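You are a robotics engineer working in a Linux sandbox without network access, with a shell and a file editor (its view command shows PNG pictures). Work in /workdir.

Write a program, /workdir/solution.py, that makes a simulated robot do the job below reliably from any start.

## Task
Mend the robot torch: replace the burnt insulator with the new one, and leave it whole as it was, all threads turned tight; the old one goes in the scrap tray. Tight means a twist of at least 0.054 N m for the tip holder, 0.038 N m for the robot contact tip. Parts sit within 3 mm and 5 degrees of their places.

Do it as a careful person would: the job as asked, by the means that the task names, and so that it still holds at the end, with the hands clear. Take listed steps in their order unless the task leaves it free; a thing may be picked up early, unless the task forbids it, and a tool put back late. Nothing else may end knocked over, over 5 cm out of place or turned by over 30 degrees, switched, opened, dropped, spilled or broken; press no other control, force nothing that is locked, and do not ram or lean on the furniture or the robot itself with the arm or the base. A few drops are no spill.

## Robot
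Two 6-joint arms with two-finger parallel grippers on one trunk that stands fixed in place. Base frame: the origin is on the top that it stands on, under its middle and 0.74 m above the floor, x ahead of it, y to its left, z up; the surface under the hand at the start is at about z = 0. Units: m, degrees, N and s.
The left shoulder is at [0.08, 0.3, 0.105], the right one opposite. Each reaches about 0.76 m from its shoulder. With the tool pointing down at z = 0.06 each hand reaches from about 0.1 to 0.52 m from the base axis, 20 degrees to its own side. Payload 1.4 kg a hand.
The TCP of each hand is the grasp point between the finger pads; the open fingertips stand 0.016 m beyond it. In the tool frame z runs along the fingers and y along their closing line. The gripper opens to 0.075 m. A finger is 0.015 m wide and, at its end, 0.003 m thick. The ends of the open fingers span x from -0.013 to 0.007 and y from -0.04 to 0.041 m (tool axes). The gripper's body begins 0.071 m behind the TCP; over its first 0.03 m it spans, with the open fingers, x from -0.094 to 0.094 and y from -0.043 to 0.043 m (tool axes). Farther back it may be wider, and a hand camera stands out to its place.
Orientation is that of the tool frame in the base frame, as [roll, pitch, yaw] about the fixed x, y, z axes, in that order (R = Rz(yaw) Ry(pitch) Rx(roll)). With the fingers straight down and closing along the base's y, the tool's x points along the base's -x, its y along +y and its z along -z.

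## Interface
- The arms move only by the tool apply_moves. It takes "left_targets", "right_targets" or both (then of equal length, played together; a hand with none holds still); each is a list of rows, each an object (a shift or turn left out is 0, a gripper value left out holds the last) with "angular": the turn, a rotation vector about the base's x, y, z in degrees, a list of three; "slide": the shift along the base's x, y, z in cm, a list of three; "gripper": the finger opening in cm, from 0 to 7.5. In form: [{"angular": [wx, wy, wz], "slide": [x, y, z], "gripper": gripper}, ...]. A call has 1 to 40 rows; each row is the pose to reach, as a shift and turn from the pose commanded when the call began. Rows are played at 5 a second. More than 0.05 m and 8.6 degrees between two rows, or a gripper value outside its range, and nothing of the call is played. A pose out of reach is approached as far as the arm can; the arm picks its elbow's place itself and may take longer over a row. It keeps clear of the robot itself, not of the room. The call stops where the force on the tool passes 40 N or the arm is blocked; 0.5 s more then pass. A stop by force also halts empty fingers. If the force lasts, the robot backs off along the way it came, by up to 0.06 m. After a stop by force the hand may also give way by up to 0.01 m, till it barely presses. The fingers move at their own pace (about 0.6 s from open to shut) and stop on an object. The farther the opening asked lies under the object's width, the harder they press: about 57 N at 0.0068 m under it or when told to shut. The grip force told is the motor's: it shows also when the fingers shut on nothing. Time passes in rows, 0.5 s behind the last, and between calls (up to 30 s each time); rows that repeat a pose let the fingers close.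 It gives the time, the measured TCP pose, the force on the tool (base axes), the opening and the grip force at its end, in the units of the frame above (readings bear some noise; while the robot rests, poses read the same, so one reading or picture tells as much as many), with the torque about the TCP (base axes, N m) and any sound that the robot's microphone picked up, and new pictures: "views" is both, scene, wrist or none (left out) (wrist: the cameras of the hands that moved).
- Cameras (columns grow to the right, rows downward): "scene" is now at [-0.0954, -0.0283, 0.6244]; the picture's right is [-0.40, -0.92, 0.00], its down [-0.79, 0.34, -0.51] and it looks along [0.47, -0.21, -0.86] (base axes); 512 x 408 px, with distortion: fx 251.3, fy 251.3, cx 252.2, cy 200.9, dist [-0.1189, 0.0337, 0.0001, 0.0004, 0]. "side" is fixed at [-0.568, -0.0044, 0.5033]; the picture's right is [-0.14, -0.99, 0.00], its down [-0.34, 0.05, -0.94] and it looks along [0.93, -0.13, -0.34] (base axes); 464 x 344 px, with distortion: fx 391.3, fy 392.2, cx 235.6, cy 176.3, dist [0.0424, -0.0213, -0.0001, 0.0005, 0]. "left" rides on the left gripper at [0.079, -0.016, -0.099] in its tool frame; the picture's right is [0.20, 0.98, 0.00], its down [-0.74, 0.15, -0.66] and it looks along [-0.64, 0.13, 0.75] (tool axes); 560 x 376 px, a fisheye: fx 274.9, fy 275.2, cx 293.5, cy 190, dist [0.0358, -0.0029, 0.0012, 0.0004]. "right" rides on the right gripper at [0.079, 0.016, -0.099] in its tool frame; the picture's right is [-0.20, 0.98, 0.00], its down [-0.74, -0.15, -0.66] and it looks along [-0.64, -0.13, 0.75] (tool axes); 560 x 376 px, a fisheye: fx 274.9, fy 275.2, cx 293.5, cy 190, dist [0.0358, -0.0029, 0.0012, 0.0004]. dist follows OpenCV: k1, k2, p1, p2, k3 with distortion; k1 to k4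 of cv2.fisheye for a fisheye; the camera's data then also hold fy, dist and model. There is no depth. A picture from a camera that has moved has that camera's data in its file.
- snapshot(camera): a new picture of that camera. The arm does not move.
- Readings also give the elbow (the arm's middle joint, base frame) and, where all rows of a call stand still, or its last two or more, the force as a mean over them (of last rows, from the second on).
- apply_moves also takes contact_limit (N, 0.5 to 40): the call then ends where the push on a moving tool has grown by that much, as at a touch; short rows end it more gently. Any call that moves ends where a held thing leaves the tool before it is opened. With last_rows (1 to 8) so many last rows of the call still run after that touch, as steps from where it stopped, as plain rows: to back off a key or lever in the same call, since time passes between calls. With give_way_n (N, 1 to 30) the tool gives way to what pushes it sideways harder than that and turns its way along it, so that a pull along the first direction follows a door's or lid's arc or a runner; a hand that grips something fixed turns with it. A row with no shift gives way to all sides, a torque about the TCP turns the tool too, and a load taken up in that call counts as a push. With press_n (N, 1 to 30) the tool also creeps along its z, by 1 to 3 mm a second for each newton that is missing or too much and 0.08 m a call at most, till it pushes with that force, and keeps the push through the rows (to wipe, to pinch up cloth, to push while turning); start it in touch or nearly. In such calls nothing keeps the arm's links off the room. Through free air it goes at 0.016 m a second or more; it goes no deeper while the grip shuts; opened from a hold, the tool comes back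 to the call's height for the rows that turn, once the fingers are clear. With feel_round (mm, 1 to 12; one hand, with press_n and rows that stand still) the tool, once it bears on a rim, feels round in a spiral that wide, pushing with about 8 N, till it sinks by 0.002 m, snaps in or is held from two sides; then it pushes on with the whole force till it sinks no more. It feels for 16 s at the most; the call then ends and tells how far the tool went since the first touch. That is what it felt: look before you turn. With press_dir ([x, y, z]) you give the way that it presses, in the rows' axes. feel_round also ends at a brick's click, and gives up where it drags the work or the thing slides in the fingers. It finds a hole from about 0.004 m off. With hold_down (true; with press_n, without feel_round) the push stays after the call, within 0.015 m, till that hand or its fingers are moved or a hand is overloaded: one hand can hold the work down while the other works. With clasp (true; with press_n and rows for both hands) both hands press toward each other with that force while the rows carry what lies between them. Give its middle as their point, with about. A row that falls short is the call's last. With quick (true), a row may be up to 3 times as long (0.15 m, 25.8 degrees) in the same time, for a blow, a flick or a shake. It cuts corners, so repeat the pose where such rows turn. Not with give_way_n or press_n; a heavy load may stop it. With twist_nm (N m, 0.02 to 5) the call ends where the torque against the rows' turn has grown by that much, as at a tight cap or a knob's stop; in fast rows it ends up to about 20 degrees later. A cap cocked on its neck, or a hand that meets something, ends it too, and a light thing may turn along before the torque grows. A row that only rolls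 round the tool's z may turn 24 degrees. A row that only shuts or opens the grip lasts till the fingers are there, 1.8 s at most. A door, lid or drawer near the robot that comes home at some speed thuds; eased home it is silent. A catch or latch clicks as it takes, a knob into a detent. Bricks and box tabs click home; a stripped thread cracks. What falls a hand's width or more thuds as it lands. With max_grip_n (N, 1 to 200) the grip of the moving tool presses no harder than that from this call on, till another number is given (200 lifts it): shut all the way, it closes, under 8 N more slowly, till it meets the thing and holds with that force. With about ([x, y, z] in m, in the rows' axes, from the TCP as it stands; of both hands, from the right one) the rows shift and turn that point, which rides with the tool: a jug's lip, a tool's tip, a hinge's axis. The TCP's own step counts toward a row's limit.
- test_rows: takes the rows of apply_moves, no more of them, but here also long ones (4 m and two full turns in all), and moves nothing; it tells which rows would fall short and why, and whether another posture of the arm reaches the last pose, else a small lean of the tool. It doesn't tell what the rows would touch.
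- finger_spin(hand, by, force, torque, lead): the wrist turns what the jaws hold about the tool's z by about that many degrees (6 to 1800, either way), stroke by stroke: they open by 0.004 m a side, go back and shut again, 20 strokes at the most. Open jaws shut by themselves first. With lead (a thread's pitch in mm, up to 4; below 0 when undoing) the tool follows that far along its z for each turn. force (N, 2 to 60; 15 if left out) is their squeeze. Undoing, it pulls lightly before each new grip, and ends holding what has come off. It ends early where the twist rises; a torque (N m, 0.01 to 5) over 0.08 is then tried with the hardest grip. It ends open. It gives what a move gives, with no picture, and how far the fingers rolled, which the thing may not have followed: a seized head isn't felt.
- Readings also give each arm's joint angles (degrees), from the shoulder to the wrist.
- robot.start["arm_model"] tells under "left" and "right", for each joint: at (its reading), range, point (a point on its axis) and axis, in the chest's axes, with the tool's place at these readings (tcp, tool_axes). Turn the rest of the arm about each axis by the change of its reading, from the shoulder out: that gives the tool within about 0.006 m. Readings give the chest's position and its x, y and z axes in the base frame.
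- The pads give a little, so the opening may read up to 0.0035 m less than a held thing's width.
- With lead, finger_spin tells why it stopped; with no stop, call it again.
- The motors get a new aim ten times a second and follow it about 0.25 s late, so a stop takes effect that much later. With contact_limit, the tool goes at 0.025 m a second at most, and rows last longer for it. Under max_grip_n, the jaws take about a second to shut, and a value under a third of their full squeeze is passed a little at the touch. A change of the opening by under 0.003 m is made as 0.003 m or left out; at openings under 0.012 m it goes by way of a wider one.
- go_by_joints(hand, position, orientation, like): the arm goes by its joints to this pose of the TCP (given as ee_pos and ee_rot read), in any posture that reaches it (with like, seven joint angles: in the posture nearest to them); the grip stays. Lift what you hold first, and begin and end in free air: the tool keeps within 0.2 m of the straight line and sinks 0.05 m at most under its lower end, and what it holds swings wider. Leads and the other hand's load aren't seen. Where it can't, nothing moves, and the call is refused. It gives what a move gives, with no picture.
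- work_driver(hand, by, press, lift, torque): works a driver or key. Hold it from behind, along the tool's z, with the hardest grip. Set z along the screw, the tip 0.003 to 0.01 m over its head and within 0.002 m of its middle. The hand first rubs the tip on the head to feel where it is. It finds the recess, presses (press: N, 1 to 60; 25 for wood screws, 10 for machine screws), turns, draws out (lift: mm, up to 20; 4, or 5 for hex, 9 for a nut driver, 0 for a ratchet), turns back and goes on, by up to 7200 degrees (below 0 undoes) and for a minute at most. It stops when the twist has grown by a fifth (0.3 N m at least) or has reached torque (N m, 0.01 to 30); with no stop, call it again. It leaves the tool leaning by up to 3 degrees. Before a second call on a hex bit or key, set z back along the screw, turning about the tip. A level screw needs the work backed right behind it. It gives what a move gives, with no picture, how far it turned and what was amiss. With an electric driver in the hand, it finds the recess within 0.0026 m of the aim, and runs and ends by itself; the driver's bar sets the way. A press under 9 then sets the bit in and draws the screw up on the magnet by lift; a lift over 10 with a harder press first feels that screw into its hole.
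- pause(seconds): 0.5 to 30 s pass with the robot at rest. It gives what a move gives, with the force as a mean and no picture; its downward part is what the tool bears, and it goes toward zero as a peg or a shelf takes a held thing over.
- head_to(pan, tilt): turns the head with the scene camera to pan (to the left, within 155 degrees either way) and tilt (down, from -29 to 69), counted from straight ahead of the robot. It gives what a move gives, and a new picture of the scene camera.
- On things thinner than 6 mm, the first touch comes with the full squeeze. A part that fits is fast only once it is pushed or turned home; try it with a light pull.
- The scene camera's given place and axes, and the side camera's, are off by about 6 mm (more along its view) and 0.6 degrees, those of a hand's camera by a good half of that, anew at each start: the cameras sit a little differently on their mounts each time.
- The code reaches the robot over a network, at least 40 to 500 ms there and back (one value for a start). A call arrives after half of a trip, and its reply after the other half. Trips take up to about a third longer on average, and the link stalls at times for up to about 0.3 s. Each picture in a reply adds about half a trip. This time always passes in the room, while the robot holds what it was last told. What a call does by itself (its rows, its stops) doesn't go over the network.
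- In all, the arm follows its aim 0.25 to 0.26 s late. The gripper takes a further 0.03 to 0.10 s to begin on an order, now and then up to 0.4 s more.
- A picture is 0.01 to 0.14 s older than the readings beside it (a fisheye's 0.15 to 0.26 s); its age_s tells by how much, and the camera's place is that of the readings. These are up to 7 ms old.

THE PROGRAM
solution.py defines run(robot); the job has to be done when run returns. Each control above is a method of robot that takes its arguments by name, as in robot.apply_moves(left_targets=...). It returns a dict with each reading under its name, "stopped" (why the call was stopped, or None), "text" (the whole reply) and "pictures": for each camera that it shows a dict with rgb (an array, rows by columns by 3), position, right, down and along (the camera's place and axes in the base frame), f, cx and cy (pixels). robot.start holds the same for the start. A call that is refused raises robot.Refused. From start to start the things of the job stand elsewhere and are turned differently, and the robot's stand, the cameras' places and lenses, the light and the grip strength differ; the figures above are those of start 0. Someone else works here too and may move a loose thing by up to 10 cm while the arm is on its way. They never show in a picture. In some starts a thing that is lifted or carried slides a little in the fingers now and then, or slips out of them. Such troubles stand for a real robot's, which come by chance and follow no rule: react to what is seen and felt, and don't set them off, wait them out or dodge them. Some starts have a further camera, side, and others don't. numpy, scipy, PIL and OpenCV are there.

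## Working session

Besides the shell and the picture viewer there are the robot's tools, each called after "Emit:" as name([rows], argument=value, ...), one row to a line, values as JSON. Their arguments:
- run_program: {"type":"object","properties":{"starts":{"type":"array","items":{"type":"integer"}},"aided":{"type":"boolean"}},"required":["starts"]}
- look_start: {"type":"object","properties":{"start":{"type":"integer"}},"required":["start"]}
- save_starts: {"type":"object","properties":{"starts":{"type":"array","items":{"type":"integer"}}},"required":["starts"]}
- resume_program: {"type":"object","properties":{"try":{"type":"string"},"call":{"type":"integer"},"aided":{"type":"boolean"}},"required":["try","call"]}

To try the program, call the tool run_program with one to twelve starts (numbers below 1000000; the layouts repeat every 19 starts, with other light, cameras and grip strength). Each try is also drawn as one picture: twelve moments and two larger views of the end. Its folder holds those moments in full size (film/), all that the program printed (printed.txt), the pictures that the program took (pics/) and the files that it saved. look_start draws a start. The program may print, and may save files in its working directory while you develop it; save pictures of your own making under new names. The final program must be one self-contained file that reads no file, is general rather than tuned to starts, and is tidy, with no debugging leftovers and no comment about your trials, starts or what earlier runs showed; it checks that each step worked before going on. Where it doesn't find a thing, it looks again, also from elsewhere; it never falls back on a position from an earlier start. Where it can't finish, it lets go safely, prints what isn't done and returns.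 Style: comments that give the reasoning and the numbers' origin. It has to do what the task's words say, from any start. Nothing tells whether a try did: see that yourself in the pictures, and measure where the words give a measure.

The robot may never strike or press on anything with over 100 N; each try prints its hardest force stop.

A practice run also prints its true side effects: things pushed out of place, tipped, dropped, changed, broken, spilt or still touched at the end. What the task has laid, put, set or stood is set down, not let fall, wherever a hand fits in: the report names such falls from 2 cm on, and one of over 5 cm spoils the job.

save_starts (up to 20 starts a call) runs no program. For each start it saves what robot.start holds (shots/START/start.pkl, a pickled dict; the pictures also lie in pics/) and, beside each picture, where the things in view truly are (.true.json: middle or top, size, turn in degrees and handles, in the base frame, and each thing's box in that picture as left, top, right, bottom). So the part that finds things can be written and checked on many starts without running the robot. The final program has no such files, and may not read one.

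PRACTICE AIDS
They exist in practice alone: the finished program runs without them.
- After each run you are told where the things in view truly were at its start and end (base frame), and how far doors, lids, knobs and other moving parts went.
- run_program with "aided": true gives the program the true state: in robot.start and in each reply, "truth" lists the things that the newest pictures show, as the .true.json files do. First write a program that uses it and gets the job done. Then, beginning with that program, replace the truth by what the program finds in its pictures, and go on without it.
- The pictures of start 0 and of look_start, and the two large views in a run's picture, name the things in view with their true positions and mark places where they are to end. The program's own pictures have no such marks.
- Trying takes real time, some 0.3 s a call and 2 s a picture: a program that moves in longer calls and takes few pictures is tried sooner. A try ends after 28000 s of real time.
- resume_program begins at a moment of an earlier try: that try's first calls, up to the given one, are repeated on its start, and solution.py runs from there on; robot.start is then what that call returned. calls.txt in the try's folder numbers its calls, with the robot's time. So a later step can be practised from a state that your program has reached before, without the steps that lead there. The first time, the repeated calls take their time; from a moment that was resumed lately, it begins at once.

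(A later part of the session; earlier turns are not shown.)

```bash
cd /workdir; cat src/g_job.py
```

```text
# ---------------------------------------------------------------- the job

class Job:
    SPREAD = 14 * MM  # how much wider than a part the fingers open
    PITCH = 1.25 * MM  # the holder's thread, M8
    FREE = 4 * MM  # how far above its seat the holder rests when its thread is out
    NEST = 9 * MM  # the height of the holder's foot when it stands in the parked diffuser
    # Viewpoints for the calibration, round the nozzle: outward, leftward, height, yaw, lean, the lean's direction.
    # They move every joint both ways and keep the fingertips 2 cm above the nozzle.
    VIEWPOINTS = [(-0.03, 0.0, 0.19, 0, 20, 0), (-0.08, 0.06, 0.20, -35, 25, -20), (0.03, 0.09, 0.22, -70, 30, -10),
                  (0.0, 0.04, 0.185, -75, 12, 0), (-0.12, 0.0, 0.24, 0, 25, 0), (-0.10, -0.02, 0.18, 10, 5, 0),
                  (-0.08, -0.06, 0.20, 35, 25, 25), (0.0, -0.04, 0.185, 75, 12, 0), (0.03, -0.09, 0.22, 70, 30, 10),
                  (0.0, 0.0, 0.26, 0, 35, 0), (-0.04, 0.02, 0.185, -20, 35, 15), (-0.02, -0.01, 0.185, 20, 20, -20)]

    def __init__(self, robot):
        self.robot = robot
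        self.room = Room()
        self.hand = self.hold = self.torch = self.tray = None
        self.feet, self.axes = {}, {}  # of the parts that are not in the hand
        self.scenes = [View(robot.start["pictures"]["scene"])]  # the head's pictures during the survey
        self.goal = np.zeros(3), np.eye(3)  # the pose last made for
        self.failed = []  # those at which this step was blocked
        self.tries = 0  # how often it has gone astray
        self.shunned = [np.zeros(3)]  # no part is parked here: by the head's pole, or at places that proved bad
        self.nest_seen = False  # whether the parked diffuser was where it is noted, when last looked for
        self.screwed = True  # whether the holder is in its thread
        self.flats = 0.0  # a yaw at which the fingers meet flats of the holder's hexagon

    def note(self, part, foot, axis=UP):
        """Keep where a part is. Off the torch it is one more post; on it, it makes the torch higher."""
        self.room.posts.pop(part, None)
        self.feet.pop(part, None)
        if foot is not None:
            self.feet[part], self.axes[part] = foot, axis
            if not self.on_torch(part):
                line = np.linspace(foot, foot + axis * part.height, 1 if self.stands(part) else 7)
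                top = foot[2] + part.height if self.stands(part) else line[:, 2].max() + part.radius
                self.room.posts[part] = (line, part.radius, top)
        tops = [foot[2] + other.height for other, foot in self.feet.items() if self.on_torch(other)]
        self.room.posts["torch"] = (self.torch, NOZZLE.radius, max(tops + [HOLDER.mouth]))

    def on_torch(self, part):
        return self.feet[part][2] > 0.04 and beside(self.feet[part], self.torch) < 0.01

    def stands(self, part):
        return self.axes[part][2] > 0.95

    # ------------------------------------------------------------ moving about

    def outward(self, point):
        return bearing(point - self.hand.chain.foot)

    def clearance(self, p, R, opening, ignore=(), carried=None):
        """The least gap between the hand, in any of these poses, and the room; the further below 0, the more overlap."""
        points = hand_points(opening)
        tips = points[:, 2] > -0.015  # these alone may come down to the table
        if carried is not None:
            points, tips = np.vstack([points, carried.points()]), np.r_[tips, [False] * len(carried.points())]
        points = np.atleast_2d(p)[:, None] + points @ np.reshape(R, (-1, 3, 3)).transpose(0, 2, 1)
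        gaps = np.minimum(self.room.gaps(points, ignore), np.where(tips, 1.0, points[..., 2]))
        return gaps.min() if gaps.min() > 0 else -0.02 - 1e-3 * (gaps <= 0).sum(1).max()

    def elbow_room(self, p, R, part, ignore, enough):
        """The open hand's clearance at a part, as far as it matters. It counts less where a try has failed already."""
        room = min(self.clearance(p, R, part.across + self.SPREAD, ignore), enough)
        failures = sum(beside(p, a) < 0.015 and norm(turn_of(R @ A.T)) < 25 for a, A in self.failed)
        return room * 0.3 ** failures if room > 0 else room - 0.01 * failures

    def way_to(self, p, R, opening):
        """Joint angles up, across and down to a pose, no higher than it takes to pass everything by 18 mm."""
        hand = self.hand
        ends = [hand.pose(), (p, R)]
        # Close to its own base the hand can't rise straight up: it slants outward as it does.
        slants = [max(0.17 - beside(a, hand.chain.foot), 0.0) * heading(self.outward(a)) for a, _ in ends]
        best_gap, best_path = 0.004, None
        for z in np.arange(max(a[2] + norm(slant) for (a, _), slant in zip(ends, slants)), 0.3, 0.015):
            tops = [at_height(a + slant, z) for (a, _), slant in zip(ends, slants)]
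            first, last = [(top, hand.leant(top, A)) for top, (_, A) in zip(tops, ends)]
            rows = max(norm(last[0] - first[0]) / 0.025, norm(turn_of(last[1] @ first[1].T)) / 7.5)
            across = np.linspace(hand.joints_for(*first)[0], hand.joints_for(*last)[0], int(rows) + 2)
            path = np.vstack([hand.line(*first, 0.02)[:-1], across, hand.line(p, R, 0.015, start=last)])
            if np.isfinite(path).all():
                gap = self.clearance(*hand.pose(across), max(hand.width, opening or 0), carried=self.hold)
                if gap > best_gap + 0.5 * MM:
                    best_gap, best_path = gap, path
                if gap > 0.018:
                    break
        return best_path

    def go(self, path, opening=None):
        """Run a free way. The soft arm can be held up without any stop by force, so its arrival is checked too."""
        hand = self.hand
        stopped = hand.follow(path, opening=opening)
        self.check_grip()
        if stopped != "out of reach" and (stopped or norm(hand.pose()[0] - hand.pose(path[-1])[0]) > 0.015):
            hand.follow(path[np.abs(path - hand.q).max(1).argmin()::-1], free=False)
            raise Blocked("the hand was held up on its way")
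        return stopped

    def travel(self, p, R, opening=None):
        self.goal = p, R
        path = self.way_to(p, self.hand.leant(p, R), opening)
        if path is None:
            raise Blocked("there is no clear way for the hand")
        # The robot keeps its arm off its own body, which the plan doesn't know of.
        if self.go(path, opening) and norm(self.hand.pose()[0] - p) > 5 * MM:
            raise Blocked("the arm fell short of its pose")

    def step_back(self, rise):
        """Raise the hand."""
        p, R = self.hand.pose()
        p = p + rise * UP
        self.hand.move(p, self.hand.leant(p, R), 0.008)

    def best_yaw(self, hold, foot, rise, ignore):
        """(merit, yaw) for taking or leaving a part at this foot and `rise` above it; the merit is mostly clearance."""
        out = self.outward(foot)
        most = 105 if beside(foot, self.hand.chain.foot) > 0.14 else 60  # nearer, the wrist would meet the arm
        yaws = out + np.arange(-most, most + 1, 15.0)
        p, R = (np.array(a) for a in zip(*[hold.pose(foot, yaw) for yaw in yaws]))
        q = self.hand.joints_for(p - 3 * MM * UP, R) + self.hand.joints_for(p + rise * UP, R)
        # A part that has to be laid down should lie across the arm's direction: there the wrist leans farthest.
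        liking = -0.006 * (hold.tilt > 45) * np.abs(R @ hold.axis @ heading(out)) - 2e-5 * np.abs(yaws - out)
        options = [(self.elbow_room(p[k], R[k], hold.part, ignore, 0.02) + liking[k], yaws[k])
                   for k in np.flatnonzero(np.isfinite(q[:, 0]))]
        return max(options, default=(-np.inf, out))

    # ------------------------------------------------------------ looking

    def look(self):
        view = self.hand.look()
        if self.hold is not None:
            part = self.hold.part
            view.carried = silhouette(view, view.tool_p + view.tool_R @ (self.hold.foot - 0.01 * self.hold.axis),
                                      view.tool_R @ self.hold.axis, part.radius + 4 * MM, part.height + 0.015)
        return view

    def look_at(self, point, distance, aside=0.0, ignore=()):
        """A picture with the fingers pointing at a point, from about `aside` degrees off the arm's own direction."""
        hand, out = self.hand, self.outward(point)
        at, axes = hand.camera()
        # The hand can't stand over a point close to its own base, but the wide lens sees that from beside.
        aim = point + max(0.18 - beside(point, hand.chain.foot), 0.0) * heading(out)
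        options = itertools.product((0.0, 0.03, 0.06, 0.1), range(-90, 91, 15), (8, 20, 35, -8, -25))
        for more, yaw, lean in sorted(options, key=lambda o: o[0] / 0.03 + (abs(o[1] - aside) + abs(o[2] - 8)) / 30):
            R = tool_axes(out + yaw, lean)
            p = aim - (distance + more) * R[:, 2]
            sight_line = np.linspace(p + R @ at, point, 30)
            right, down, along = (point - sight_line[0]) @ R @ axes
            if (abs(right) < 0.8 * along and abs(down) < 0.5 * along and hand.reaches(p, R)
                    and self.clearance(p, R, hand.width, carried=self.hold) > 0.012
                    and self.room.gaps(sight_line[sight_line[:, 2] > Room.CLAMP], ignore).min(initial=1) > 0):
                path = self.way_to(p, R, None)
                if path is not None:
                    self.go(path)
                    return self.look()
        return None

    def scene(self, pan=None):
        reply = self.robot.snapshot(camera="scene") if pan is None else self.robot.head_to(pan=float(pan), tilt=60.0)
        return View(reply["pictures"]["scene"])

    def look_around(self, place=None):
        """Pictures from higher up: of a place from three sides, or else of the table all round the arm."""
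        spots = [(self.hand.chain.foot + 0.2 * heading(self.outward(self.torch) + swing), aside)
                 for swing, aside in ((0, 0), (40, 60), (-40, -60), (80, 0), (-80, 0))]
        for spot, aside in spots if place is None else [(place, 0), (place, 75), (place, -75)]:
            view = self.look_at(at_height(spot, 0.06), 0.11, aside)
            if view is not None:
                yield view
            # The hand now stands elsewhere, so the head may see what it hid.
            yield self.scene(bearing(spot))

    def survey(self):
        """Find the torch, calibrate the arm on its side of the table, and map what stands about."""
        scenes = self.scenes
        pan = self.robot.start["head pan, tilt"][0]
        for swing in (0, 25, -25, 50, -50, None):
            found = part_blobs(scenes[-1], NOZZLE, NOZZLE.seat + NOZZLE.band.mean())
            if found:
                break
            if swing is None:
                raise Trouble("the torch was not found")
            scenes.append(self.scene(pan + swing))
        self.torch = at_height(found[0], 0.0)
        hand = self.hand = Hand(self.robot, "left" if self.torch[1] > 0 else "right")
        p, R = hand.pose()
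        hand.move(at_height(p, 0.195), hand.leant(at_height(p, 0.205), R), opening=0.075)
        out, views = self.outward(self.torch), []
        for ahead, left, z, yaw, lean, toward in self.VIEWPOINTS:
            p = self.torch + ahead * heading(out) + left * heading(out + 90) + z * UP
            q = hand.joints_for(p, hand.leant(p, tool_axes(out + yaw, lean, out + toward)))[0]
            if np.isfinite(q).all():
                hand.follow(np.linspace(hand.q, q, int(np.abs(q - hand.q).max() / 7) + 2)[1:])
                views.append(hand.look())
                if abs(left) > 0.08:
                    scenes.append(self.scene())
        points = calibrate(hand, views)

        # The arm's own frame is off by up to a centimetre and a degree or so: stand it by the nozzle's axis.
        foot = sight(views, NOZZLE, at_height(self.torch, NOZZLE.seat), 0.035)
        if foot is None:
            raise Trouble("the hand's camera did not find the nozzle")
        foot, axis, _ = refit(views, NOZZLE, foot, UP, (5, 5, 5), 2)
        R = turn(np.degrees(np.cross(axis, UP)))
        t = at_height(self.torch, NOZZLE.seat) - R @ foot
        hand.chain.shift(R, t)
        for view in views:
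            hand.place(view)

        for part in (NOZZLE, DIFFUSER, HOLDER, BURNT):
            self.note(part, at_height(self.torch, part.seat))
        other = Hand(self.robot, "right" if hand.side == "left" else "left")
        # The robot itself: the head's pole on its foot, both arms' bases, and the idle hand.
        self.room.posts.update(pole=(np.zeros(3), 0.025, 0.7), socket=(np.zeros(3), 0.06, 0.03),
                               base=(hand.chain.foot, 0.055, 0.25), plate=(hand.chain.foot, 0.07, 0.01),
                               far_base=(other.chain.foot, 0.1, 0.4), idle=(other.pose()[0], 0.11, 0.4))
        self.room.add_points(points @ R.T + t)
        self.room.add_views(scenes)
        self.room.add_views(views)

    def find_things(self):
        for view in itertools.chain(self.scenes[::-1], self.look_around(self.torch), self.look_around()):
            if self.tray is None:
                self.tray = next(iter(blobs(view, "yellow", 0.012, TRAY_AREA)), None)
            if FRESH not in self.feet:
                self.note(FRESH, next((at_height(p, 0.0) for p in part_blobs(view, FRESH, FRESH.band.mean())), None))
            if self.tray is not None and FRESH in self.feet:
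                return
        raise Trouble("the tray was not found" if self.tray is None else "the new insulator was not found")

    def leads(self, view, part, near):
        """Places within reach where a picture shows a part's colour, known things aside; the nearest come first."""
        taken = np.zeros_like(view.hidden)
        for other, (feet, radius, top) in self.room.posts.items():
            if other is not part:
                taken |= silhouette(view, feet * [1, 1, 0], UP, radius, top)
        # Its colour is higher up if it stands than if it lies; the height between suits both.
        points = part_blobs(view, part, (part.band.mean() + part.across / 2) / 2)
        return sorted((p for p in points if not looked_up(view, taken, p) and beside(p, self.hand.chain.foot) < 0.58),
                      key=lambda p: beside(p, near))

    def inspect(self, part, point, floor, sides=(-30, 30)):
        """Look closely from two sides for a part whose colour may be at a point.

        Returns the share of its outline that was found, its foot, its axis and the pictures.
        """
        views, nothing = [], (0.0, point, UP, [])
        self.note(part, at_height(point, floor))
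        for aside in sides:
            view = self.look_at(at_height(point, floor + part.height), 0.045, aside, (part,))
            if view is None:
                return nothing
            views.append(view)
            ground = TRAY_FLOOR * in_tray(view, at_height(point, TRAY_FLOOR))
< truncated lines 258-566 >
...      self.check_hold()
            self.hand.settle(*self.hold.pose(above, yaw), self.hold.foot)
            if self.bring(at_height(spot, mouth - 5.5 * MM), yaw, 0.0015, free=False) < 3 * MM:
                break
        else:
            self.hold.sound = False
            raise Blocked(f"the {self.hold.part.name} did not go in")
        axis = (axis + self.held_foot()) / 2
        for press in (2.5 * MM, 6 * MM):
            if self.bring(at_height(axis, rest - press), yaw, free=False) < press + 0.7 * MM:
                break
        self.ease_off(yaw)

    def ease_off(self, yaw):
        """Take the push off the held part, so that the arm doesn't spring when the fingers open, and let go."""
        foot = self.held_foot()
        self.bring(foot - 1.5 * MM * UP, yaw, 0.01, free=False)
        self.let_go(foot)

    def find_nest(self):
        """Look where the diffuser stands. With a holder taken from the table, the camera hardly sees it."""
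        last = self.feet[DIFFUSER]
        share, foot, axis, _ = self.inspect(DIFFUSER, last + DIFFUSER.band.mean() * UP, 0.0)
        self.nest_seen = share > 0.7
        self.note(DIFFUSER, *((foot, axis) if self.nest_seen else (last,)))

    def nest(self):
        """Stand the held holder in the parked diffuser, whose bore takes its thread with 2 mm to spare.

        It can just stand by itself too, which will do where the diffuser is not at hand.
        """
        foot, blind = self.feet[DIFFUSER], abs(self.hold.lean) > 40
        room, yaw = self.best_yaw(self.hold, foot + self.NEST * UP, 0.035, (DIFFUSER,))
        at_hand = self.stands(DIFFUSER) and (self.nest_seen or not blind)
        if room < 0 or self.hold.tilt > 45 or not at_hand or sum(beside(p, foot) < 0.025 for p, _ in self.failed) > 2:
            return self.park()
        self.travel(*self.hold.pose(foot + (DIFFUSER.height + 0.02) * UP, yaw))
        view = self.check_hold()
        foot = foot if blind else sight([view], DIFFUSER, foot, 8 * MM)
        if foot is None:
            self.room.add_views([view])
            return self.park()
        self.note(DIFFUSER, foot)
        # A doubtful hold may be wrong by 5 mm at the foot.
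        self.insert(foot, foot[2] + DIFFUSER.height, foot[2] + self.NEST, yaw, (0.65 if self.hold.sound else 1.6) * MM)
        self.check_standing(HOLDER, foot[2] + self.NEST)

    def put_aside(self):
        return self.nest() if self.hold.part is HOLDER else self.park()

    def put_on(self):
        """Put the held part on the torch; the holder comes to rest on its thread."""
        part = self.hold.part
        rest = part.seat + (self.FREE if part is HOLDER else 0.0)
        yaw = self.best_yaw(self.hold, at_height(self.torch, rest), part.over + 0.008 - rest, ("torch",))[1]
        self.travel(*self.hold.pose(at_height(self.torch, part.over + 0.009), yaw))
        self.check_hold()
        if part.over > part.mouth:
            above = at_height(self.torch, part.over + 0.004)
            self.bring(above, yaw)
            self.hand.settle(*self.hold.pose(above, yaw), self.hold.foot, 1.2 * MM)
        self.insert(self.torch, part.mouth, rest, yaw)
        self.note(part, at_height(self.torch, max(self.feet[part][2], rest)))
        for _ in range(3 if part is NOZZLE else 1):
            if part is NOZZLE:
                self.push_nozzle()
            self.step_back(0.02)
            if self.sits(part, rest):
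                return
        raise Astray(f"the {part.name} is not down on its seat")

    def push_nozzle(self):
        """Grip the nozzle anew, with the fingers upright so that it doesn't jam, and push it through its catch."""
        self.reach_for(NOZZLE, to_carry=False)
        yaw = self.hand.yaw()
        self.close_on(NOZZLE)
        # It snaps in when the aim lies 17 to 24 mm below it, at about 15 N.
        for press in np.array([10, 17, 24, 30]) * MM:
            high = self.bring(at_height(self.torch, NOZZLE.seat - press), yaw, free=False) - press
            if high < 0.7 * MM and press > 0.02:
                break
        self.ease_off(yaw)
        self.note(NOZZLE, at_height(self.torch, NOZZLE.seat))

    def find_tray(self):
        """The middle of the tray's floor, from a close picture."""
        views = itertools.chain(self.look_around(self.tray), self.look_around())
        places = itertools.chain([self.tray], (p for view in views for p in blobs(view, "yellow", 0.012, TRAY_AREA)))
        for place in itertools.islice(places, 8):
            for _ in range(3):
                view = self.look_at(at_height(place, 0.01), 0.12)
                if view is None:
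                    break
                yellow = looked_up(view, colours(view)["yellow"], self.room.cells + 0.012 * UP).astype(np.uint8)
                depth = distance_transform_edt(cv2.morphologyEx(yellow, cv2.MORPH_CLOSE, np.ones((5, 5)))) * Room.CELL
                if depth.max() < 0.015:
                    break
                middle = self.room.cells[depth > 0.8 * depth.max()].mean(0)
                shift, place = beside(middle, place), middle
                if depth.max() > 0.032 and shift < 0.04:
                    self.room.add_views([view])
                    return at_height(place, TRAY_FLOOR)
        raise Trouble("the tray was not found")

    def scrap(self):
        """Set the burnt insulator down in the middle of the tray."""
        self.tray = self.find_tray()
        # In the tray's middle the fingers clear its walls whichever way they stand, so the room above them decides.
        merit, yaw = self.best_yaw(self.hold, self.tray + 0.03 * UP, 0.017, ())
        if merit == -np.inf:
            raise Astray("the tray is out of reach with this hold")
        self.travel(*self.hold.pose(self.tray + 0.045 * UP, yaw))
        if not in_tray(self.check_hold(), self.tray):
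            raise Astray("the tray has been moved")
        self.stand_down(self.tray, yaw)
        self.check_standing(BURNT, TRAY_FLOOR)

    # ------------------------------------------------------------ the threads

    def arc(self, hold, z0, z1, yaw0, yaw1):
        """Joint angles that turn the hand about the torch's axis, with the held foot going from z0 to z1."""
        f = np.linspace(0, 1, int(abs(yaw1 - yaw0) / 7.5) + 2)[1:]
        poses = [hold.pose(at_height(self.torch, z0 + k * (z1 - z0)), yaw0 + k * (yaw1 - yaw0)) for k in f]
        path = self.hand.joints_for(*(np.array(a) for a in zip(*poses)), margin=0.0)
        if not np.isfinite(path).all():
            raise Trouble("the wrist cannot turn that far")
        return path

    def present_yaw(self):
        out = self.outward(self.torch)
        return out + wrap(self.hand.yaw() - out)

    def straddle(self, hold, z, yaw):
        """Bring the open fingers down round the holder on the torch."""
        p, R = hold.pose(at_height(self.torch, z), yaw)
        self.travel(p + 0.015 * UP, R, opening=HEXAGON + self.SPREAD)
        self.hand.move(p, R, 0.005, contact_limit=10)

    def regrip(self, hold, z, yaw, squeeze):
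        """Open just clear of the hexagon's corners, turn to a yaw, and shut again."""
        if self.hand.width < HEXAGON + 6 * MM:
            self.hand.grip(HEXAGON + 10 * MM)
        self.hand.follow(self.arc(hold, z, z, self.present_yaw(), yaw))
        self.hand.grip(0.0, squeeze)
        if not 0.01 < self.hand.width < 0.021:
            raise Trouble("the fingers did not close on the tip holder")

    def stroke_ends(self):
        """Two yaws on the flats, half a turn apart, about the arm's own direction."""
        low = self.outward(self.torch) - 120
        low += (self.flats - low) % 60
        return low, low + 180

    def unscrew(self):
        """Turn the holder out of its thread, tip and all: three turns, and half a one to spare."""
        hand, z, out = self.hand, self.feet[HOLDER][2], self.outward(self.torch)
        self.straddle(ON_HEXAGON, z, out + 20)
        # The fingers shut 2 mm further on the flats than on the corners; three light grips tell where the flats are.
        wave = 0.0
        for yaw in out + np.array([20, 0, -20]):
            self.regrip(ON_HEXAGON, z, yaw, 8)
            wave -= hand.width * np.exp(6j * np.radians(yaw))
        self.flats = np.degrees(np.angle(wave)) / 6
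        low, high = self.stroke_ends()
        for _ in range(7):
            self.regrip(ON_HEXAGON, z, low, 25)
            z0, z = z, min(z + self.PITCH / 2, HOLDER.seat + self.FREE)
            hand.follow(self.arc(ON_HEXAGON, z0, z, low, high), free=False)
        hand.grip(HEXAGON + self.SPREAD)
        self.screwed = False
        self.note(HOLDER, at_height(self.torch, z))

    def twist(self, hold, z, lag, most):
        """Turn clockwise in small steps till the wrist stays `lag` degrees behind its aim. Returns whether it did.

        The wrist's angle is a far finer gauge than its torque reading: 0.14 N m a degree beyond 0.45 of friction.
        """
        hand, start = self.hand, self.present_yaw()
        for yaw in np.arange(start - 3, start - most, -3):
            q = self.arc(hold, z, z, yaw, yaw)[-1]
            hand.send([q + hand.sag + np.sign(q - hand.q) * Hand.FRICTION * [1, 1, 1, 1, 1, 0]] * 2)
            if abs(hand.aim[5] - hand.sag[5] - hand.q[5]) > lag:
                hand.follow([hand.q], free=False)
                return True
        return False

    def screw_in(self):
        """Put the held holder in and turn it home."""
        hand, z, turned, tight = self.hand, HOLDER.seat + self.FREE, 0.0, False
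        self.put_on()
        self.screwed = True
        self.straddle(ON_HEXAGON, z, self.stroke_ends()[1])
        for _ in range(16):
            low, high = self.stroke_ends()
            self.regrip(ON_HEXAGON, z, high, 25)
            # The loose holder turns its flats to the fingers (they read 15.7 mm), unless these meet its corners (17.8).
            if hand.width > HEXAGON:
                self.flats += 20
                continue
            z0, z = z, max(z - self.PITCH / 2, HOLDER.seat)
            press = 2.5 * MM if turned < 300 else 0.0  # a light push makes the thread catch
            snug = hand.follow(self.arc(ON_HEXAGON, z0 - press, z - press, high, low), free=False, twist_nm=0.05)
            self.flats = self.present_yaw()
            turned += high - self.flats
            if snug:
                # The last stretch takes 0.1 N m and ends at a hard stop. 2.3 degrees are 0.26 N m; twice that does no harm.
                self.regrip(ON_HEXAGON, z, self.stroke_ends()[1], 40)
                tight = self.twist(ON_HEXAGON, z, 2.3, 60)
                self.flats = self.present_yaw()
                if tight:
                    break
        hand.grip(HEXAGON + self.SPREAD)
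        self.step_back(0.033)
        if not (self.sits(HOLDER, HOLDER.seat) and tight and turned > 700):
            raise Astray("the tip holder did not come tight on its seat")

    def tighten_tip(self):
        """The tip was never undone; a twist of about 0.09 N m on it makes sure that it is tight."""
        yaw = self.outward(self.torch) + 40
        self.straddle(ON_TIP, HOLDER.seat, yaw)
        for _ in range(8):
            self.regrip(ON_TIP, HOLDER.seat, yaw, 40)
            tight = self.twist(ON_TIP, HOLDER.seat, 1.1, 80)
            self.hand.grip(HEXAGON + self.SPREAD)
            if tight:
                return
        raise Trouble("the contact tip did not come tight")

    # ------------------------------------------------------------ the whole

    def persist(self, action, *arguments):
        """Carry out an action. Whatever goes astray, it is begun anew from how things then stand."""
        self.failed = []
        for self.tries in range(20):
            try:
                return action(*arguments)
            except Astray as trouble:
                print(f"Trying again: {trouble}.")
                if isinstance(trouble, Blocked):
                    self.failed.append(self.goal)
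        raise Trouble("the step kept going astray")

    def shift(self, part, leave):
        """Take a part, unless it is in the hand already, and leave it somewhere."""
        if self.hold is None:
            views = [] if self.on_torch(part) else self.locate(part)
            # One that has fallen into the tray is set down properly, unless the fingers can't get at it there.
            if part is BURNT and self.tries > 3 and views and in_tray(views[-1], self.feet[part]):
                return
            if part is HOLDER and not self.stands(part):
                self.find_nest()
            self.take(part, views)
        if leave != self.put_aside and not (self.delivers(self.hold) and (self.hold.sound or part is BURNT)):
            self.put_aside()
            raise Astray(f"the {part.name} needs a better hold")
        leave()

    def move_nozzle(self):
        """Park the nozzle at another place."""
        self.shunned.append(self.feet[NOZZLE])
        self.persist(self.shift, NOZZLE, self.put_aside)

    def steps(self):
        """The job's steps: what each does, its action and that action's arguments."""
        return [("find the torch", self.survey),
                ("find the new insulator and the tray", self.find_things),
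                ("take off the nozzle", self.shift, NOZZLE, self.put_aside),
                ("take off the diffuser", self.shift, DIFFUSER, self.put_aside),
                ("unscrew the tip holder", self.shift, HOLDER, self.put_aside),
                ("put the burnt insulator in the tray", self.shift, BURNT, self.scrap),
                ("fit the new insulator", self.shift, FRESH, self.put_on),
                ("screw in the tip holder", self.shift, HOLDER, self.screw_in),
                ("tighten the contact tip", self.tighten_tip),
                ("fit the diffuser", self.shift, DIFFUSER, self.put_on),
                ("push on the nozzle", self.shift, NOZZLE, self.put_on)]

    def withdraw(self):
        """Set down what the hand holds, and raise it clear."""
        for _ in range(3):
            if self.hold is not None:
                try:
                    self.put_aside()
                except Trouble as trouble:
                    print(f"While letting go: {trouble}.")
        if self.hand is not None and self.hold is None:
            self.hand.grip(min(self.hand.width + self.SPREAD, 0.075))
            self.step_back(max(0.19 - self.hand.pose()[0][2], 0.0))


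def run(robot):
    job = Job(robot)
    steps = job.steps()
    try:
        while steps:
            job.persist(*steps[0][1:])
            steps.pop(0)
        print("The torch is mended.")
    except Exception as trouble:  # whatever it is, the hand must still let go safely
        print(f"Stopped: {trouble}. Not done: {'; '.join(step[0] for step in steps)}.")
    try:
        job.withdraw()
    except Exception as trouble:
        print(f"The hand could not be cleared: {trouble}.")
```

```bash
cd /workdir; sed -n 255,420p src/g_job.py
```

```text
                return nothing
            views.append(view)
            ground = TRAY_FLOOR * in_tray(view, at_height(point, TRAY_FLOOR))
            floor = max(floor, ground)
            foot = sight([view], part, at_height(point, floor), 0.014)
            leads = [foot + part.band.mean() * UP] if foot is not None else self.leads(view, part, point)
            if not leads:
                return nothing
            if beside(leads[0], point) > 0.04 and len(views) == 1:
                self.note(part, at_height(leads[0], floor))
            point = leads[0]
        foot, axis, share = find_pose(views, part, point, floor)
        foot, axis = part.levelled(foot, axis)
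        # The two views tell the height to 2 mm, at worst 6. Only near the torch is there a low plate to rest on.
        above = foot[2] - floor if axis[2] > 0.95 else foot[2] + axis[2] * part.waist - part.across / 2 - ground
        if above < (4 if beside(foot, self.torch) < Room.CLAMP_REACH else 8) * MM:
            ray = views[-1].p - foot - axis * part.band.mean()
            foot = foot - ray * above / ray[2]
        return share, foot, axis, views

    def search(self, part, middle, floor):
        """The best find of a part: round the place of its middle, or else anywhere on the table.

        Of a true part, 0.6 to 0.95 of the outline is found, and down to 0.45 where it glints or is partly hidden.
        The torch's pale steel passes for the diffuser with up to 0.7, so that needs a better find.
        """
        finds, tried, doubt = [], [], 0.15 * (part is DIFFUSER)
        sides = [(-30, 30), (-75, -15), (75, 15)]  # for the first, second and third look at one place
        # A fall, or someone's hand, takes a part no farther than 0.1 m as a rule.
        for views, reach, bar in ((self.look_around(middle), 0.16, 0.53), (self.look_around(), 1.0, 0.45)):
            leads = (p for view in views for p in self.leads(view, part, middle) if beside(p, middle) < reach)
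            for point in itertools.chain([middle], leads):
                before = sum(beside(point, other) < 0.03 for other in tried)
                if before < len(sides) and len(tried) < 30:
                    tried.append(point)
                    finds.append(self.inspect(part, point, floor, sides[before]))
                    if finds[-1][0] > 0.6 + doubt:
                        return finds[-1]
            best = max(finds, key=lambda find: find[0])
            if best[0] > bar + doubt:
                return best
        raise Trouble(f"the {part.name} was not found")

    def locate(self, part):
        """Find a loose part, standing, lying or leaning. Returns close pictures of it."""
        last = self.feet[part]
        if beside(last, self.torch) < 0.03:
            # Lost over the torch, it may have dropped onto it.
            top = at_height(self.torch, part.seat + part.height + 0.01)
            z = self.height_on_torch(part, self.look_at(top, 0.045, 0, ("torch",)))
            if z is not None:
                self.note(part, at_height(self.torch, z))
                return []
        _, foot, axis, views = self.search(part, last + self.axes[part] * part.band.mean(), last[2] * self.stands(part))
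        self.note(part, foot, axis)
        self.room.add_views(views, part)
        return views

    def height_on_torch(self, part, view):
        """The height of a part's foot on the torch's axis, as a picture shows it; None if it isn't there."""
        if view is None:
            return None
        foot = best_place(view, part, at_height(self.torch, part.seat), np.arange(-3, 24, 0.5)[:, None] * MM * UP)[1]
        foot, _, share = refit([view], part, foot, UP, (0.4, 0.4, 3))
        return foot[2] if share > 0.35 else None

    def sits(self, part, rest):
        """Whether a part on the torch is down to its rest; in doubt, a second look from aside decides.

        Pictures of well seated parts read from 1 mm low to 2.7 mm high; a nozzle short of its catch is 5 mm high.
        """
        z = self.height_on_torch(part, self.look())
        if z is None or z > rest + 3.3 * MM:
            z = self.height_on_torch(part, self.look_at(at_height(self.torch, rest + part.height), 0.035, 45, ("torch",)))
        if z is None:
            self.note(part, self.torch)
            raise Astray(f"the {part.name} is not on the torch")
        self.note(part, at_height(self.torch, z if z > rest + 3.3 * MM else rest))
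        return z <= rest + 3.3 * MM

    # ------------------------------------------------------------ taking

    def check_grip(self):
        told = "left the tool" in (self.hand.reply["stopped"] or "")
        if self.hold is not None and (told or self.hand.width < 0.4 * self.hold.part.across):
            part, below = self.hold.part, at_height(self.held_foot(), 0.0)
            self.hold = None
            self.note(part, below)
            raise Astray(f"the {part.name} left the fingers")

    def check_hold(self):
        """Look at the part in the fingers. If it has slid, all that was planned for it is void. Returns the picture."""
        view, before = self.look(), self.hold
        self.check_grip()
        self.hold = before.as_seen(view)
        if self.hold is not before:
            raise Astray(f"the {before.part.name} has slid in the fingers")
        return view

    def held_foot(self):
        p, R = self.hand.pose()
        return p + R @ self.hold.foot

    def delivers(self, hold, spare=0.0):
        """Whether the arm, with this hold, reaches high enough over the torch or far enough over the tray."""
        goal = at_height(self.torch, hold.part.over + 0.012)
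        if hold.part is BURNT:
            goal = at_height(self.tray + 0.02 * heading(self.outward(self.tray)), 0.055)
        return self.hand.reaches(*hold.pose(goal + spare * UP, self.outward(goal)))

    def standing_grasp(self, part, to_carry):
        """The tool's pose on an upright part: clear of its neighbours and, if it can be, fit to deliver the part."""
        foot, options = self.feet[part], []
        ignore = ("torch",) if self.on_torch(part) else (part, DIFFUSER) if part is HOLDER else (part,)
        rise = part.over + 0.008 - foot[2] if self.on_torch(part) and to_carry else 0.02
        for lean in (6, 10, 14, 18, 24, 31, 38, -5, -15, -23, -31):
            hold = Hold.planned(part, lean)
            merit, yaw = self.best_yaw(hold, foot, rise, ignore)
            # A hold that can't deliver costs a detour by a free place, which is still better than a tight squeeze.
            # Leaning back, the hand places a part less well.
            cost = 0.017 * (not self.delivers(hold, 4 * MM)) + 0.001 * (lean < 0)
            options.append((merit - 1e-4 * abs(lean) - cost * to_carry, hold.pose(foot, yaw)))
        return max(options, key=lambda option: option[0])

    def lying_grasp(self, part, foot, axis):
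        """(merit, pose, foot, axis): the tool across a lying part, leant so that the wrist can then stand the part up.

        The merit is above 0 if it can. A ring stands on either end, so foot and axis may come back reversed.
        A long part that is hemmed in can also be taken nearer its foot, and laid down elsewhere.
        """
        ends = [(foot, axis)] + [(foot + axis * part.height, -axis)] * int(part.height < 2 * part.radius)
        options = [(-np.inf, None, foot, axis)]
        for pinch, about, lean in itertools.product(part.lying_pinches, (0, 180), range(-35, 36, 5)):
            R = tool_axes(bearing(axis) + about, lean)
            # The fingertips reach past the axis, but stay 1 mm above the ground.
            past = min(4 * MM, part.across / 2 - MM - Hold.CORNER * abs(np.sin(np.radians(lean))))
            p = foot + axis * pinch - past * UP - R @ Hold.PINCH
            if self.hand.reaches(np.array([p, p + 0.025 * UP]), R):
                room = self.elbow_room(p, R, part, (part,), 0.009)
                for end, along in ends:
                    hold = Hold(part, R.T @ (end - p), R.T @ along)
                    # Holds that lean back can be set down at fewer places; those that lean far back, hardly anywhere.
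                    cost = 0.0065 if hold.tilt > 45 or hold.lean < -40 else 5e-5 * hold.tilt + 0.001 * (hold.lean < 0)
                    options.append((room - 0.003 - cost - 1e-5 * abs(hold.lean), (p, R), end, along))
        return max(options, key=lambda option: option[0])

    def reach_for(self, part, views=(), to_carry=True):
        """Bring the open fingers round a part. A last picture from just above it, with `views`, sets the aim."""
        hand = self.hand
        if self.stands(part):
            merit, pose = self.standing_grasp(part, to_carry)
        else:
            merit, pose, *lie = self.lying_grasp(part, self.feet[part], self.axes[part])
            self.note(part, *lie)
        if merit == -np.inf:
            raise Trouble(f"the {part.name} is out of the arm's reach")
        (p, R), foot, axis = pose, self.feet[part], self.axes[part]
        opening = part.across + self.SPREAD
        if part is not NOZZLE and self.clearance(p, R, opening, (part,)) < min(self.clearance(p, R, opening, (part, NOZZLE)), 0):
            self.move_nozzle()
            raise Astray(f"the nozzle stood too close to the {part.name}")
        self.travel(p + 0.015 * UP, R, opening)
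        if views:
            view = self.look()
            if self.stands(part):
                sightings = [(v, sight([v], part, foot, 4 * MM)) for v in (*views, view)]
```

```bash
cd /workdir; sed -n 420,570p src/g_job.py
```

```text
                sightings = [(v, sight([v], part, foot, 4 * MM)) for v in (*views, view)]
                there = sightings[-1][1] is not None
                new = intersect([s for s in sightings if s[1] is not None], foot[2]) if there else foot, UP
            else:
                guess = best_place(view, part, foot, square_of_shifts(4 * MM, 0.7 * MM), axis)[1]
                *new, share = refit([view], part, guess, axis, (2, 2, 0.6), 2)
                new, there = part.levelled(*new), share > 0.35
            if not there:
                raise Astray(f"the {part.name} has been moved")
            self.note(part, *new)
            p = p + new[0] - foot + (new[1] - axis) * ((p + R @ Hold.PINCH - foot) @ axis)
        if hand.move(p, R, 0.005, contact_limit=10) and hand.pose()[0][2] > p[2] + 3 * MM:
            self.step_back(0.015)
            raise Blocked(f"the fingers met something on their way to the {part.name}")
        hand.settle(p, R, Hold.PINCH, 0.7 * MM)

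    def close_on(self, part):
        """Shut the fingers on a part, and work out its place in them from where the arm has come to rest."""
        hand = self.hand
        hand.grip(0.0, part.squeeze)
        widest = HEXAGON if part is HOLDER and not self.stands(part) else part.across
        if not part.across - 3.5 * MM < hand.width < widest + 2 * MM:
            bare_neck = part is DIFFUSER and self.on_torch(part) and abs(hand.width - HOLDER.across) < 2 * MM
            hand.grip(max(hand.width, part.across) + self.SPREAD)
            if bare_neck:
                # The diffuser can come away inside the nozzle. It then stands under that, on the table.
                self.note(DIFFUSER, self.feet[NOZZLE])
                self.move_nozzle()
            raise Blocked(f"the fingers did not close on the {part.name}")
        p, R = hand.pose()
        # The fingers centre the part between them.
        foot, axis = R.T @ (self.feet[part] - p) * [1, 0, 1], unit(R.T @ self.axes[part] * [1, 0, 1])
        self.hold = Hold(part, foot, axis, self.stands(part))
        self.note(part, None)

    def bring(self, foot, yaw, step=0.004, **options):
        """Move the held part's foot to a point. Returns how far above it the foot has stayed."""
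        R = self.hand.leant(*self.hold.pose(foot, yaw))
        self.hand.move(foot - R @ self.hold.foot, R, step, **options)
        self.check_grip()
        return self.held_foot()[2] - foot[2]

    def take(self, part, views):
        """Grip a part and lift it clear of what it rests on."""
        if part is HOLDER and self.screwed:
            self.unscrew()
        self.reach_for(part, views)
        foot, on_torch, yaw = self.feet[part], self.on_torch(part), self.hand.yaw()
        self.close_on(part)
        if on_torch:
            # The arm is about 1 N/mm stiff. The nozzle's catch lets go at 17 N; all else is loose, or held by 2 N.
            pull = 0.035 if part is NOZZLE else 0.01
            if self.bring(foot + pull * UP, yaw, free=False) < -0.6 * pull:
                self.bring(foot, yaw, free=False)
                self.let_go(foot)
                self.screwed |= part is HOLDER
                raise Astray(f"the {part.name} did not come off")
            self.bring(at_height(foot, max(part.over + 0.007, foot[2] + pull)), yaw, 0.007, free=False)
        else:
            self.step_back(0.022)
        self.check_hold()

    # ------------------------------------------------------------ leaving

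    def let_go(self, foot):
        hold, self.hold = self.hold, None
        self.hand.grip(hold.part.across + self.SPREAD)
        self.note(hold.part, foot, UP if hold.tilt < 45 else self.hand.pose()[1] @ hold.axis)

    def stand_down(self, spot, yaw):
        """Lower the held part till it bears on something (the arm stays behind its aim), and let go of it."""
        rest = spot + self.hold.lift
        self.bring(rest + 5 * MM * UP, yaw, 0.005)
        self.check_hold()
        for depth in np.arange(2, 21, 3) * MM:
            if self.bring(rest - depth * UP, yaw, 0.002, free=False) > 1.5 * MM:
                break
        self.let_go(at_height(self.held_foot(), spot[2] if self.hold.tilt < 45 else rest[2]))

    def free_spot(self):
        """A bare place and a yaw to stand the held part, near the torch but out of the way of all later moves."""
        hold, base = self.hold, self.hand.chain.foot
        grid = np.array([base + r * heading(self.outward(self.torch) + a)
                         for r in np.arange(0.17, 0.4, 0.012) for a in np.arange(-75, 76, 3)])
        grid = grid[beside(grid, self.shunned) > 0.05]
        others = [self.tray, self.torch, *self.shunned] + [f for part, f in self.feet.items() if not self.on_torch(part)]
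        # The hand reaches 0.11 m out from what it holds; 5 cm of bare table is room for the fingers.
        bare = self.room.gaps(grid)
        merit = np.minimum(beside(grid, others), 0.135) + 2 * np.minimum(bare, 0.05) - 0.1 * beside(grid, self.torch)
        if not hold.sound:
            # A doubtful hold is not carried far. The part may topple, and close to its base the arm has few poses.
            merit -= 0.5 * beside(grid, self.held_foot()) + np.maximum(0.22 - beside(grid, base), 0.0)
        tried, best = [np.zeros(3)], (0.002, None)
        for k in np.argsort(-merit):
            if bare[k] > 0.03 and beside(grid[k], tried) > 0.02:
                tried.append(grid[k])
                room, yaw = self.best_yaw(hold, grid[k] + hold.lift, 0.04, ())
                if hold.part is DIFFUSER:
                    # The holder is to be stood in it; if possible, also one that had to be picked up from the table.
                    plain, leant = (self.best_yaw(holding, grid[k] + self.NEST * UP, 0.035, ())[0]
                                    for holding in (Hold.planned(HOLDER, 6), Hold.planned(HOLDER, 58, 48 * MM)))
                    room = min(room, plain, max(leant + 0.003, 0.006))
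                if hold.tilt > 45 and room > best[0]:
                    lie = hold.part.lying(grid[k], hold.pose(grid[k], yaw)[1] @ hold.axis)
                    if self.lying_grasp(hold.part, *lie)[0] < 0.5 * MM:
                        room = min(room, 0.0021)
                best = max(best, (room, (grid[k], yaw)), key=lambda option: option[0])
                if room > 0.008:
                    break
        if best[1] is None:
            raise Trouble(f"there is no free place for the {hold.part.name}")
        return best[1]

    def park(self):
        """Stand the held part on the table."""
        part = self.hold.part
        spot, yaw = self.free_spot()
        self.travel(*self.hold.pose(spot + self.hold.lift + 0.035 * UP, yaw))
        self.room.add_views([self.check_hold()])
        if self.room.gaps(spot[None])[0] < 0.022:
            raise Astray(f"the place for the {part.name} is taken")
        if self.hold.tilt > 45:
            self.shunned.append(spot)  # should it have to be laid down again, this place was no good
        self.stand_down(spot, yaw)
        self.check_standing(part, 0.0)

    def check_standing(self, part, z):
        self.step_back(0.025)
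        foot = sight([self.look()], part, at_height(self.feet[part], z), 8 * MM)
        if foot is None:
            raise Astray(f"the {part.name} is not standing")
        self.note(part, at_height(foot, z))

    def insert(self, axis, mouth, rest, yaw, stride=0.65 * MM):
        """Feed the held part over or into an edge at height `mouth`, and press it down to `rest` with a few newtons.

        Where it lands on the edge, it is lifted and tried again, at places that spiral out like a
        sunflower's seeds, `stride` apart. The soft arm errs most along its own direction, and mostly
        outward: by 0.4 mm as it presses, and by 1.6 mm when the hand leans back.
        """
        first = axis - (0.4 if self.hold.lean > 0 else 1.6) * MM * heading(yaw)
        for attempt in range(18):
            spot = first + turn(UP * yaw) @ (stride * np.sqrt(attempt) * heading(42.5 + 137.5 * attempt) * [1.25, 0.8, 0])
            above = at_height(spot, mouth + 3 * MM)
            self.bring(above, yaw, 0.005, free=not attempt)
            if attempt % 3 == 1:
                self.check_hold()
            self.hand.settle(*self.hold.pose(above, yaw), self.hold.foot)
            if self.bring(at_height(spot, mouth - 5.5 * MM), yaw, 0.0015, free=False) < 3 * MM:
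                break
        else:
```

```bash
cd /workdir; cat runs/029_start10/log.txt | cut -c1-220 | head -70; sed -n 25,60p runs/029_start10/calls.txt | cut -c1-200; cat dev/show.py
```

```text
0 find the torch (call 0, real 0s)
  [27|48s] offset [-0.    0.22 -0.36 -1.46 -0.44 -3.55] mount [ 3.95 -1.76  3.49 -0.29  0.34 -0.25] torch [ 336.17 -209.25    0.  ] [0.334, -0.217, 0.095] cloud 159
1 take off the nozzle (call 27, real 77s)
  [33|65s] grip nozzle w=26.5 lean 13.9 tilt 0 yaw -0 at [ 336.03 -208.78   48.  ]
    ![34] t=67.7 ['heard: pop']
  [36|72s] hold nozzle d=[ 0.03 -0.06 -0.33] a=[ 0.09 -0.18] s=0.91 *[0.334, -0.22, 0.19] y-45.0 t1
  [38|78s] hold nozzle d=[ 0.34 -0.08 -0.  ] a=[ 0.26 -1.4 ] s=0.85 *[0.252, -0.111, 0.08] y-18.0 t1
  [40|82s] hold nozzle d=[ 0.31 -0.02 -0.22] a=[ 0.14 -1.05] s=0.85 *[0.253, -0.11, 0.05] y-18.0 t1
  [42|85s] let go at [ 254.92 -102.47    0.  ] r=0.28
2 take off the diffuser (call 44, real 139s)
  [53|109s] inspect nozzle at [ 254.45 -102.05   44.  ] -> foot [ 254.17 -102.5     0.  ] axis [ 0. -0.  1.] share 0.96 *[0.253, -0.11, 0.047] y-18.0 t0
  [57|118s] grip nozzle w=26.5 lean 14.0 tilt 0 yaw -0 at [ 254.45 -101.84    0.45]
  [59|121s] hold nozzle d=[ 0.27 -0.02 -0.03] a=[ 0.06 -1.31] s=0.91 *[0.251, -0.113, 0.065] y-17.0 t1
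  [61|129s] hold nozzle d=[0.   0.01 0.18] a=[-0.05 -0.74] s=0.83 *[0.358, -0.357, 0.079] y-72.0 t0
  [63|133s] hold nozzle d=[0.04 0.01 0.24] a=[-0.04 -0.8 ] s=0.80 *[0.359, -0.358, 0.051] y-71.0 t0
  [65|136s] let go at [ 360.74 -350.2     0.  ] r=0.31
>>> Trying again: the fingers did not close on the diffuser.
  [71|152s] inspect diffuser at [ 254.45 -102.05    9.  ] -> foot [186.91  21.94   0.  ] axis [-0.  0.  1.] share 0.01
  [77|171s] inspect diffuser at [ 252.96 -246.12    9.5 ] -> foot [ 260.94 -251.08   22.36] axis [0.72 0.69 0.  ] share 0.40
  [82|191s] inspect diffuser at [ 273.44 -198.96    9.5 ] -> foot [ 262.71 -247.95   19.43] axis [0.86 0.5  0.  ] share 0.34
  [91|220s] inspect diffuser at [ 315.95 -173.54    9.5 ] -> foot [ 347.7  -110.69   29.5 ] axis [ 0.85 -0.53  0.  ] share 0.16
  [95|238s] inspect diffuser at [ 304.43 -252.43    9.5 ] -> foot [ 293.75 -250.07   10.  ] axis [ 0.84 -0.55  0.  ] share 0.12
  [99|252s] inspect diffuser at [ 380.96 -199.14    9.5 ] -> foot [ 486.45 -136.91   10.  ] axis [ 0.82 -0.57  0.  ] share 0.40
  [104|267s] inspect diffuser at [ 254.45 -102.05    9.  ] -> foot [150.12 -88.9   18.87] axis [-0.85  0.52  0.  ] share 0.32
  [110|289s] inspect diffuser at [ 286.34 -238.2     9.5 ] -> foot [ 263.04 -243.01   18.16] axis [ 0.86 -0.51  0.  ] share 0.29
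  [114|304s] inspect diffuser at [ 404.61 -100.72    9.5 ] -> foot [ 372.88 -211.2    10.  ] axis [0.71 0.71 0.  ] share 0.25
  [118|319s] inspect diffuser at [ 395.36 -173.49    9.5 ] -> foot [ 445.27 -206.12    0.  ] axis [-0. -0.  1.] share 0.00
  [122|331s] inspect diffuser at [ 373.27 -236.58    9.5 ] -> foot [ 362.98 -244.31   21.61] axis [ 0.95 -0.31  0.  ] share 0.33
  [126|344s] inspect diffuser at [ 430.24 -212.83    9.5 ] -> foot [ 359.68 -198.1    10.  ] axis [0.48 0.88 0.  ] share 0.25
  [130|357s] inspect diffuser at [ 356.71 -284.33    9.5 ] -> foot [ 344.99 -234.2    20.1 ] axis [0.68 0.66 0.32] share 0.46
  [134|372s] inspect diffuser at [ 466.49 -246.7     9.5 ] -> foot [ 399.06 -245.12   10.  ] axis [ 0.7  -0.71  0.  ] share 0.46
  [138|384s] inspect diffuser at [ 401.99 -393.37    9.5 ] -> foot [ 487.15 -441.24    3.1 ] axis [0.29 0.57 0.77] share 0.21
  [143|397s] inspect diffuser at [ 384.76 -246.95    9.5 ] -> foot [ 349.24 -238.26   11.75] axis [ 0.7   0.69 -0.19] share 0.57
  [147|417s] inspect diffuser at [  68.43 -185.1     9.5 ] -> foot [105.88  78.91   0.  ] axis [0. 0. 1.] share 0.00
  [152|441s] inspect diffuser at [ 133.49 -270.03    9.5 ] -> foot [ 297.58 -349.98   23.4 ] axis [ 0.25 -0.97  0.  ] share 0.19
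  [156|455s] inspect diffuser at [72.79 60.34  9.5 ] -> foot [-4.69 72.44 10.  ] axis [0.53 0.85 0.  ] share 0.29
  [161|476s] inspect diffuser at [ 519.41 -436.38    9.5 ] -> foot [ 550.94 -580.9    10.  ] axis [0.53 0.85 0.  ] share 0.32
  [167|496s] inspect diffuser at [198.04  37.42   9.5 ] -> foot [173.97  54.61  10.  ] axis [-0.86 -0.51  0.  ] share 0.08
  [171|513s] inspect diffuser at [77.23 10.11  9.5 ] -> foot [161.77 133.26   0.  ] axis [ 0. -0.  1.] share 0.00
  [175|526s] inspect diffuser at [472.04   1.99   9.5 ] -> foot [ 382.15 -212.71   27.66] axis [-0.72  0.7   0.  ] share 0.38
    ![176] t=544.1 ["the arm would meet the robot's body; short by 0.012 m and 2.0 degrees)"]
    ![178] t=548.6 ["the arm would meet the robot's body; short by 0.024 m and 4.0 degrees)"]
  [179|550s] inspect diffuser at [-99.37  80.07   9.5 ] -> foot [-153.88   73.95   10.  ] axis [-0.5  -0.87  0.  ] share 0.02
  [179|550s] inspect diffuser at [-183.79 -176.49    9.5 ] -> no
    ![180] t=581.0 ["the arm would meet the robot's body; short by 0.026 m and 4.0 degrees)"]
    ![182] t=583.7 ["the arm would meet the robot's body; short by 0.023 m and 4.0 degrees)"]
  [183|585s] inspect diffuser at [-290.56  141.57    9.5 ] -> foot [-224.79  180.07   10.  ] axis [-0.7  -0.71  0.  ] share 0.69
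    ![184] t=591.2 ["the arm would meet the robot's body; short by 0.026 m and 4.0 degrees)"]
    ![186] t=598.2 ["the arm would meet the robot's body; short by 0.021 m and 1.0 degrees)"]
  [187|599s] inspect diffuser at [-309.61  130.77    9.5 ] -> foot [-215.98  100.98    0.  ] axis [0. 0. 1.] share 0.00
    ![188] t=605.0 ["the arm would meet the robot's body; short by 0.025 m and 3.0 degrees)"]
    ![190] t=608.5 ["the arm would meet the robot's body; short by 0.023 m and 0.0 degrees)"]
  [191|610s] inspect diffuser at [-357.67   80.65    9.5 ] -> foot [-216.86  112.53   18.7 ] axis [-0.  0.  1.] share 0.09
  [196|626s] inspect diffuser at [203.52 -85.54   9.5 ] -> foot [220.18  37.55  14.23] axis [-0.  0.  1.] share 0.00
  [200|639s] inspect diffuser at [ 406.06 -194.8     9.5 ] -> foot [ 407.02 -282.46   10.  ] axis [-0.73  0.68  0.  ] share 0.41
Traceback (most recent call last):
  File "solution.py", line 2062, in h
  File "solution.py", line 2054, in g
  File "solution.py", line 1906, in shift
  File "solution.py", line 1555, in take
  File "solution.py", line 1499, in reach_for
<run_path>.Trouble: the diffuser is out of the arm's reach

>>> Stopped: the diffuser is out of the arm's reach. Not done: take off the diffuser; unscrew the tip holder; put the burnt insulator in the tray; fit the new insulator; screw in the tip holder; tighten the contact tip; 
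end real 895s cpu 127s mem 747MB
25 43.3 s apply_moves
26 46.7 s apply_moves
27 47.8 s apply_moves
28 56.8 s apply_moves
29 58.8 s apply_moves
30 60.4 s apply_moves
31 61.8 s apply_moves
32 63.3 s apply_moves
33 64.7 s apply_moves
34 67.7 s apply_moves
35 71.0 s apply_moves
36 72.0 s apply_moves
37 76.7 s apply_moves
38 77.7 s apply_moves
39 80.4 s apply_moves
40 81.5 s apply_moves
41 83.5 s apply_moves
42 84.7 s apply_moves
43 86.7 s apply_moves
44 87.8 s apply_moves
45 92.7 s apply_moves
46 94.9 s apply_moves
47 96.3 s apply_moves
48 98.3 s apply_moves
49 99.5 s apply_moves
50 103.6 s apply_moves
51 104.6 s apply_moves
52 108.3 s apply_moves
53 109.3 s apply_moves
54 113.3 s apply_moves
55 114.3 s apply_moves
56 116.6 s apply_moves
57 118.0 s apply_moves
58 119.8 s apply_moves
59 120.8 s apply_moves
60 128.2 s apply_moves
import sys; sys.path.insert(0,'/workdir/dev')
exec(open('/workdir/dev/core.py').read()); exec(open('/workdir/dev/x.py').read())
def crop(v,point,w=110,h=150,k=3,marks=()):
    m=np.round(v.pixels(point)).astype(int); im=cv2.resize(v.rgb[...,::-1],None,fx=k,fy=k,interpolation=cv2.INTER_CUBIC)
    for px,col in marks:
        for p in px: cv2.circle(im,tuple(np.round(p*k+(k-1)/2).astype(int)),1,col,-1)
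    m=np.clip(m,0,np.array(v.rgb.shape[1::-1])-1)
    im=cv2.copyMakeBorder(im,h*k,h*k,w*k,w*k,0); out=im[(m[1]+h-h//2)*k:(m[1]+h-h//2+h)*k,(m[0]+w-w//2)*k:(m[0]+w-w//2+w)*k]
    return np.ascontiguousarray(out[::-1,::-1] if v.fisheye else out)
def sheet(ims,cols,path='/workdir/pics/a.png'):
    ims=list(ims)+[np.zeros_like(ims[0])]*(-len(ims)%cols)
    cv2.imwrite(path,np.vstack([np.hstack(ims[i:i+cols]) for i in range(0,len(ims),cols)]))
```

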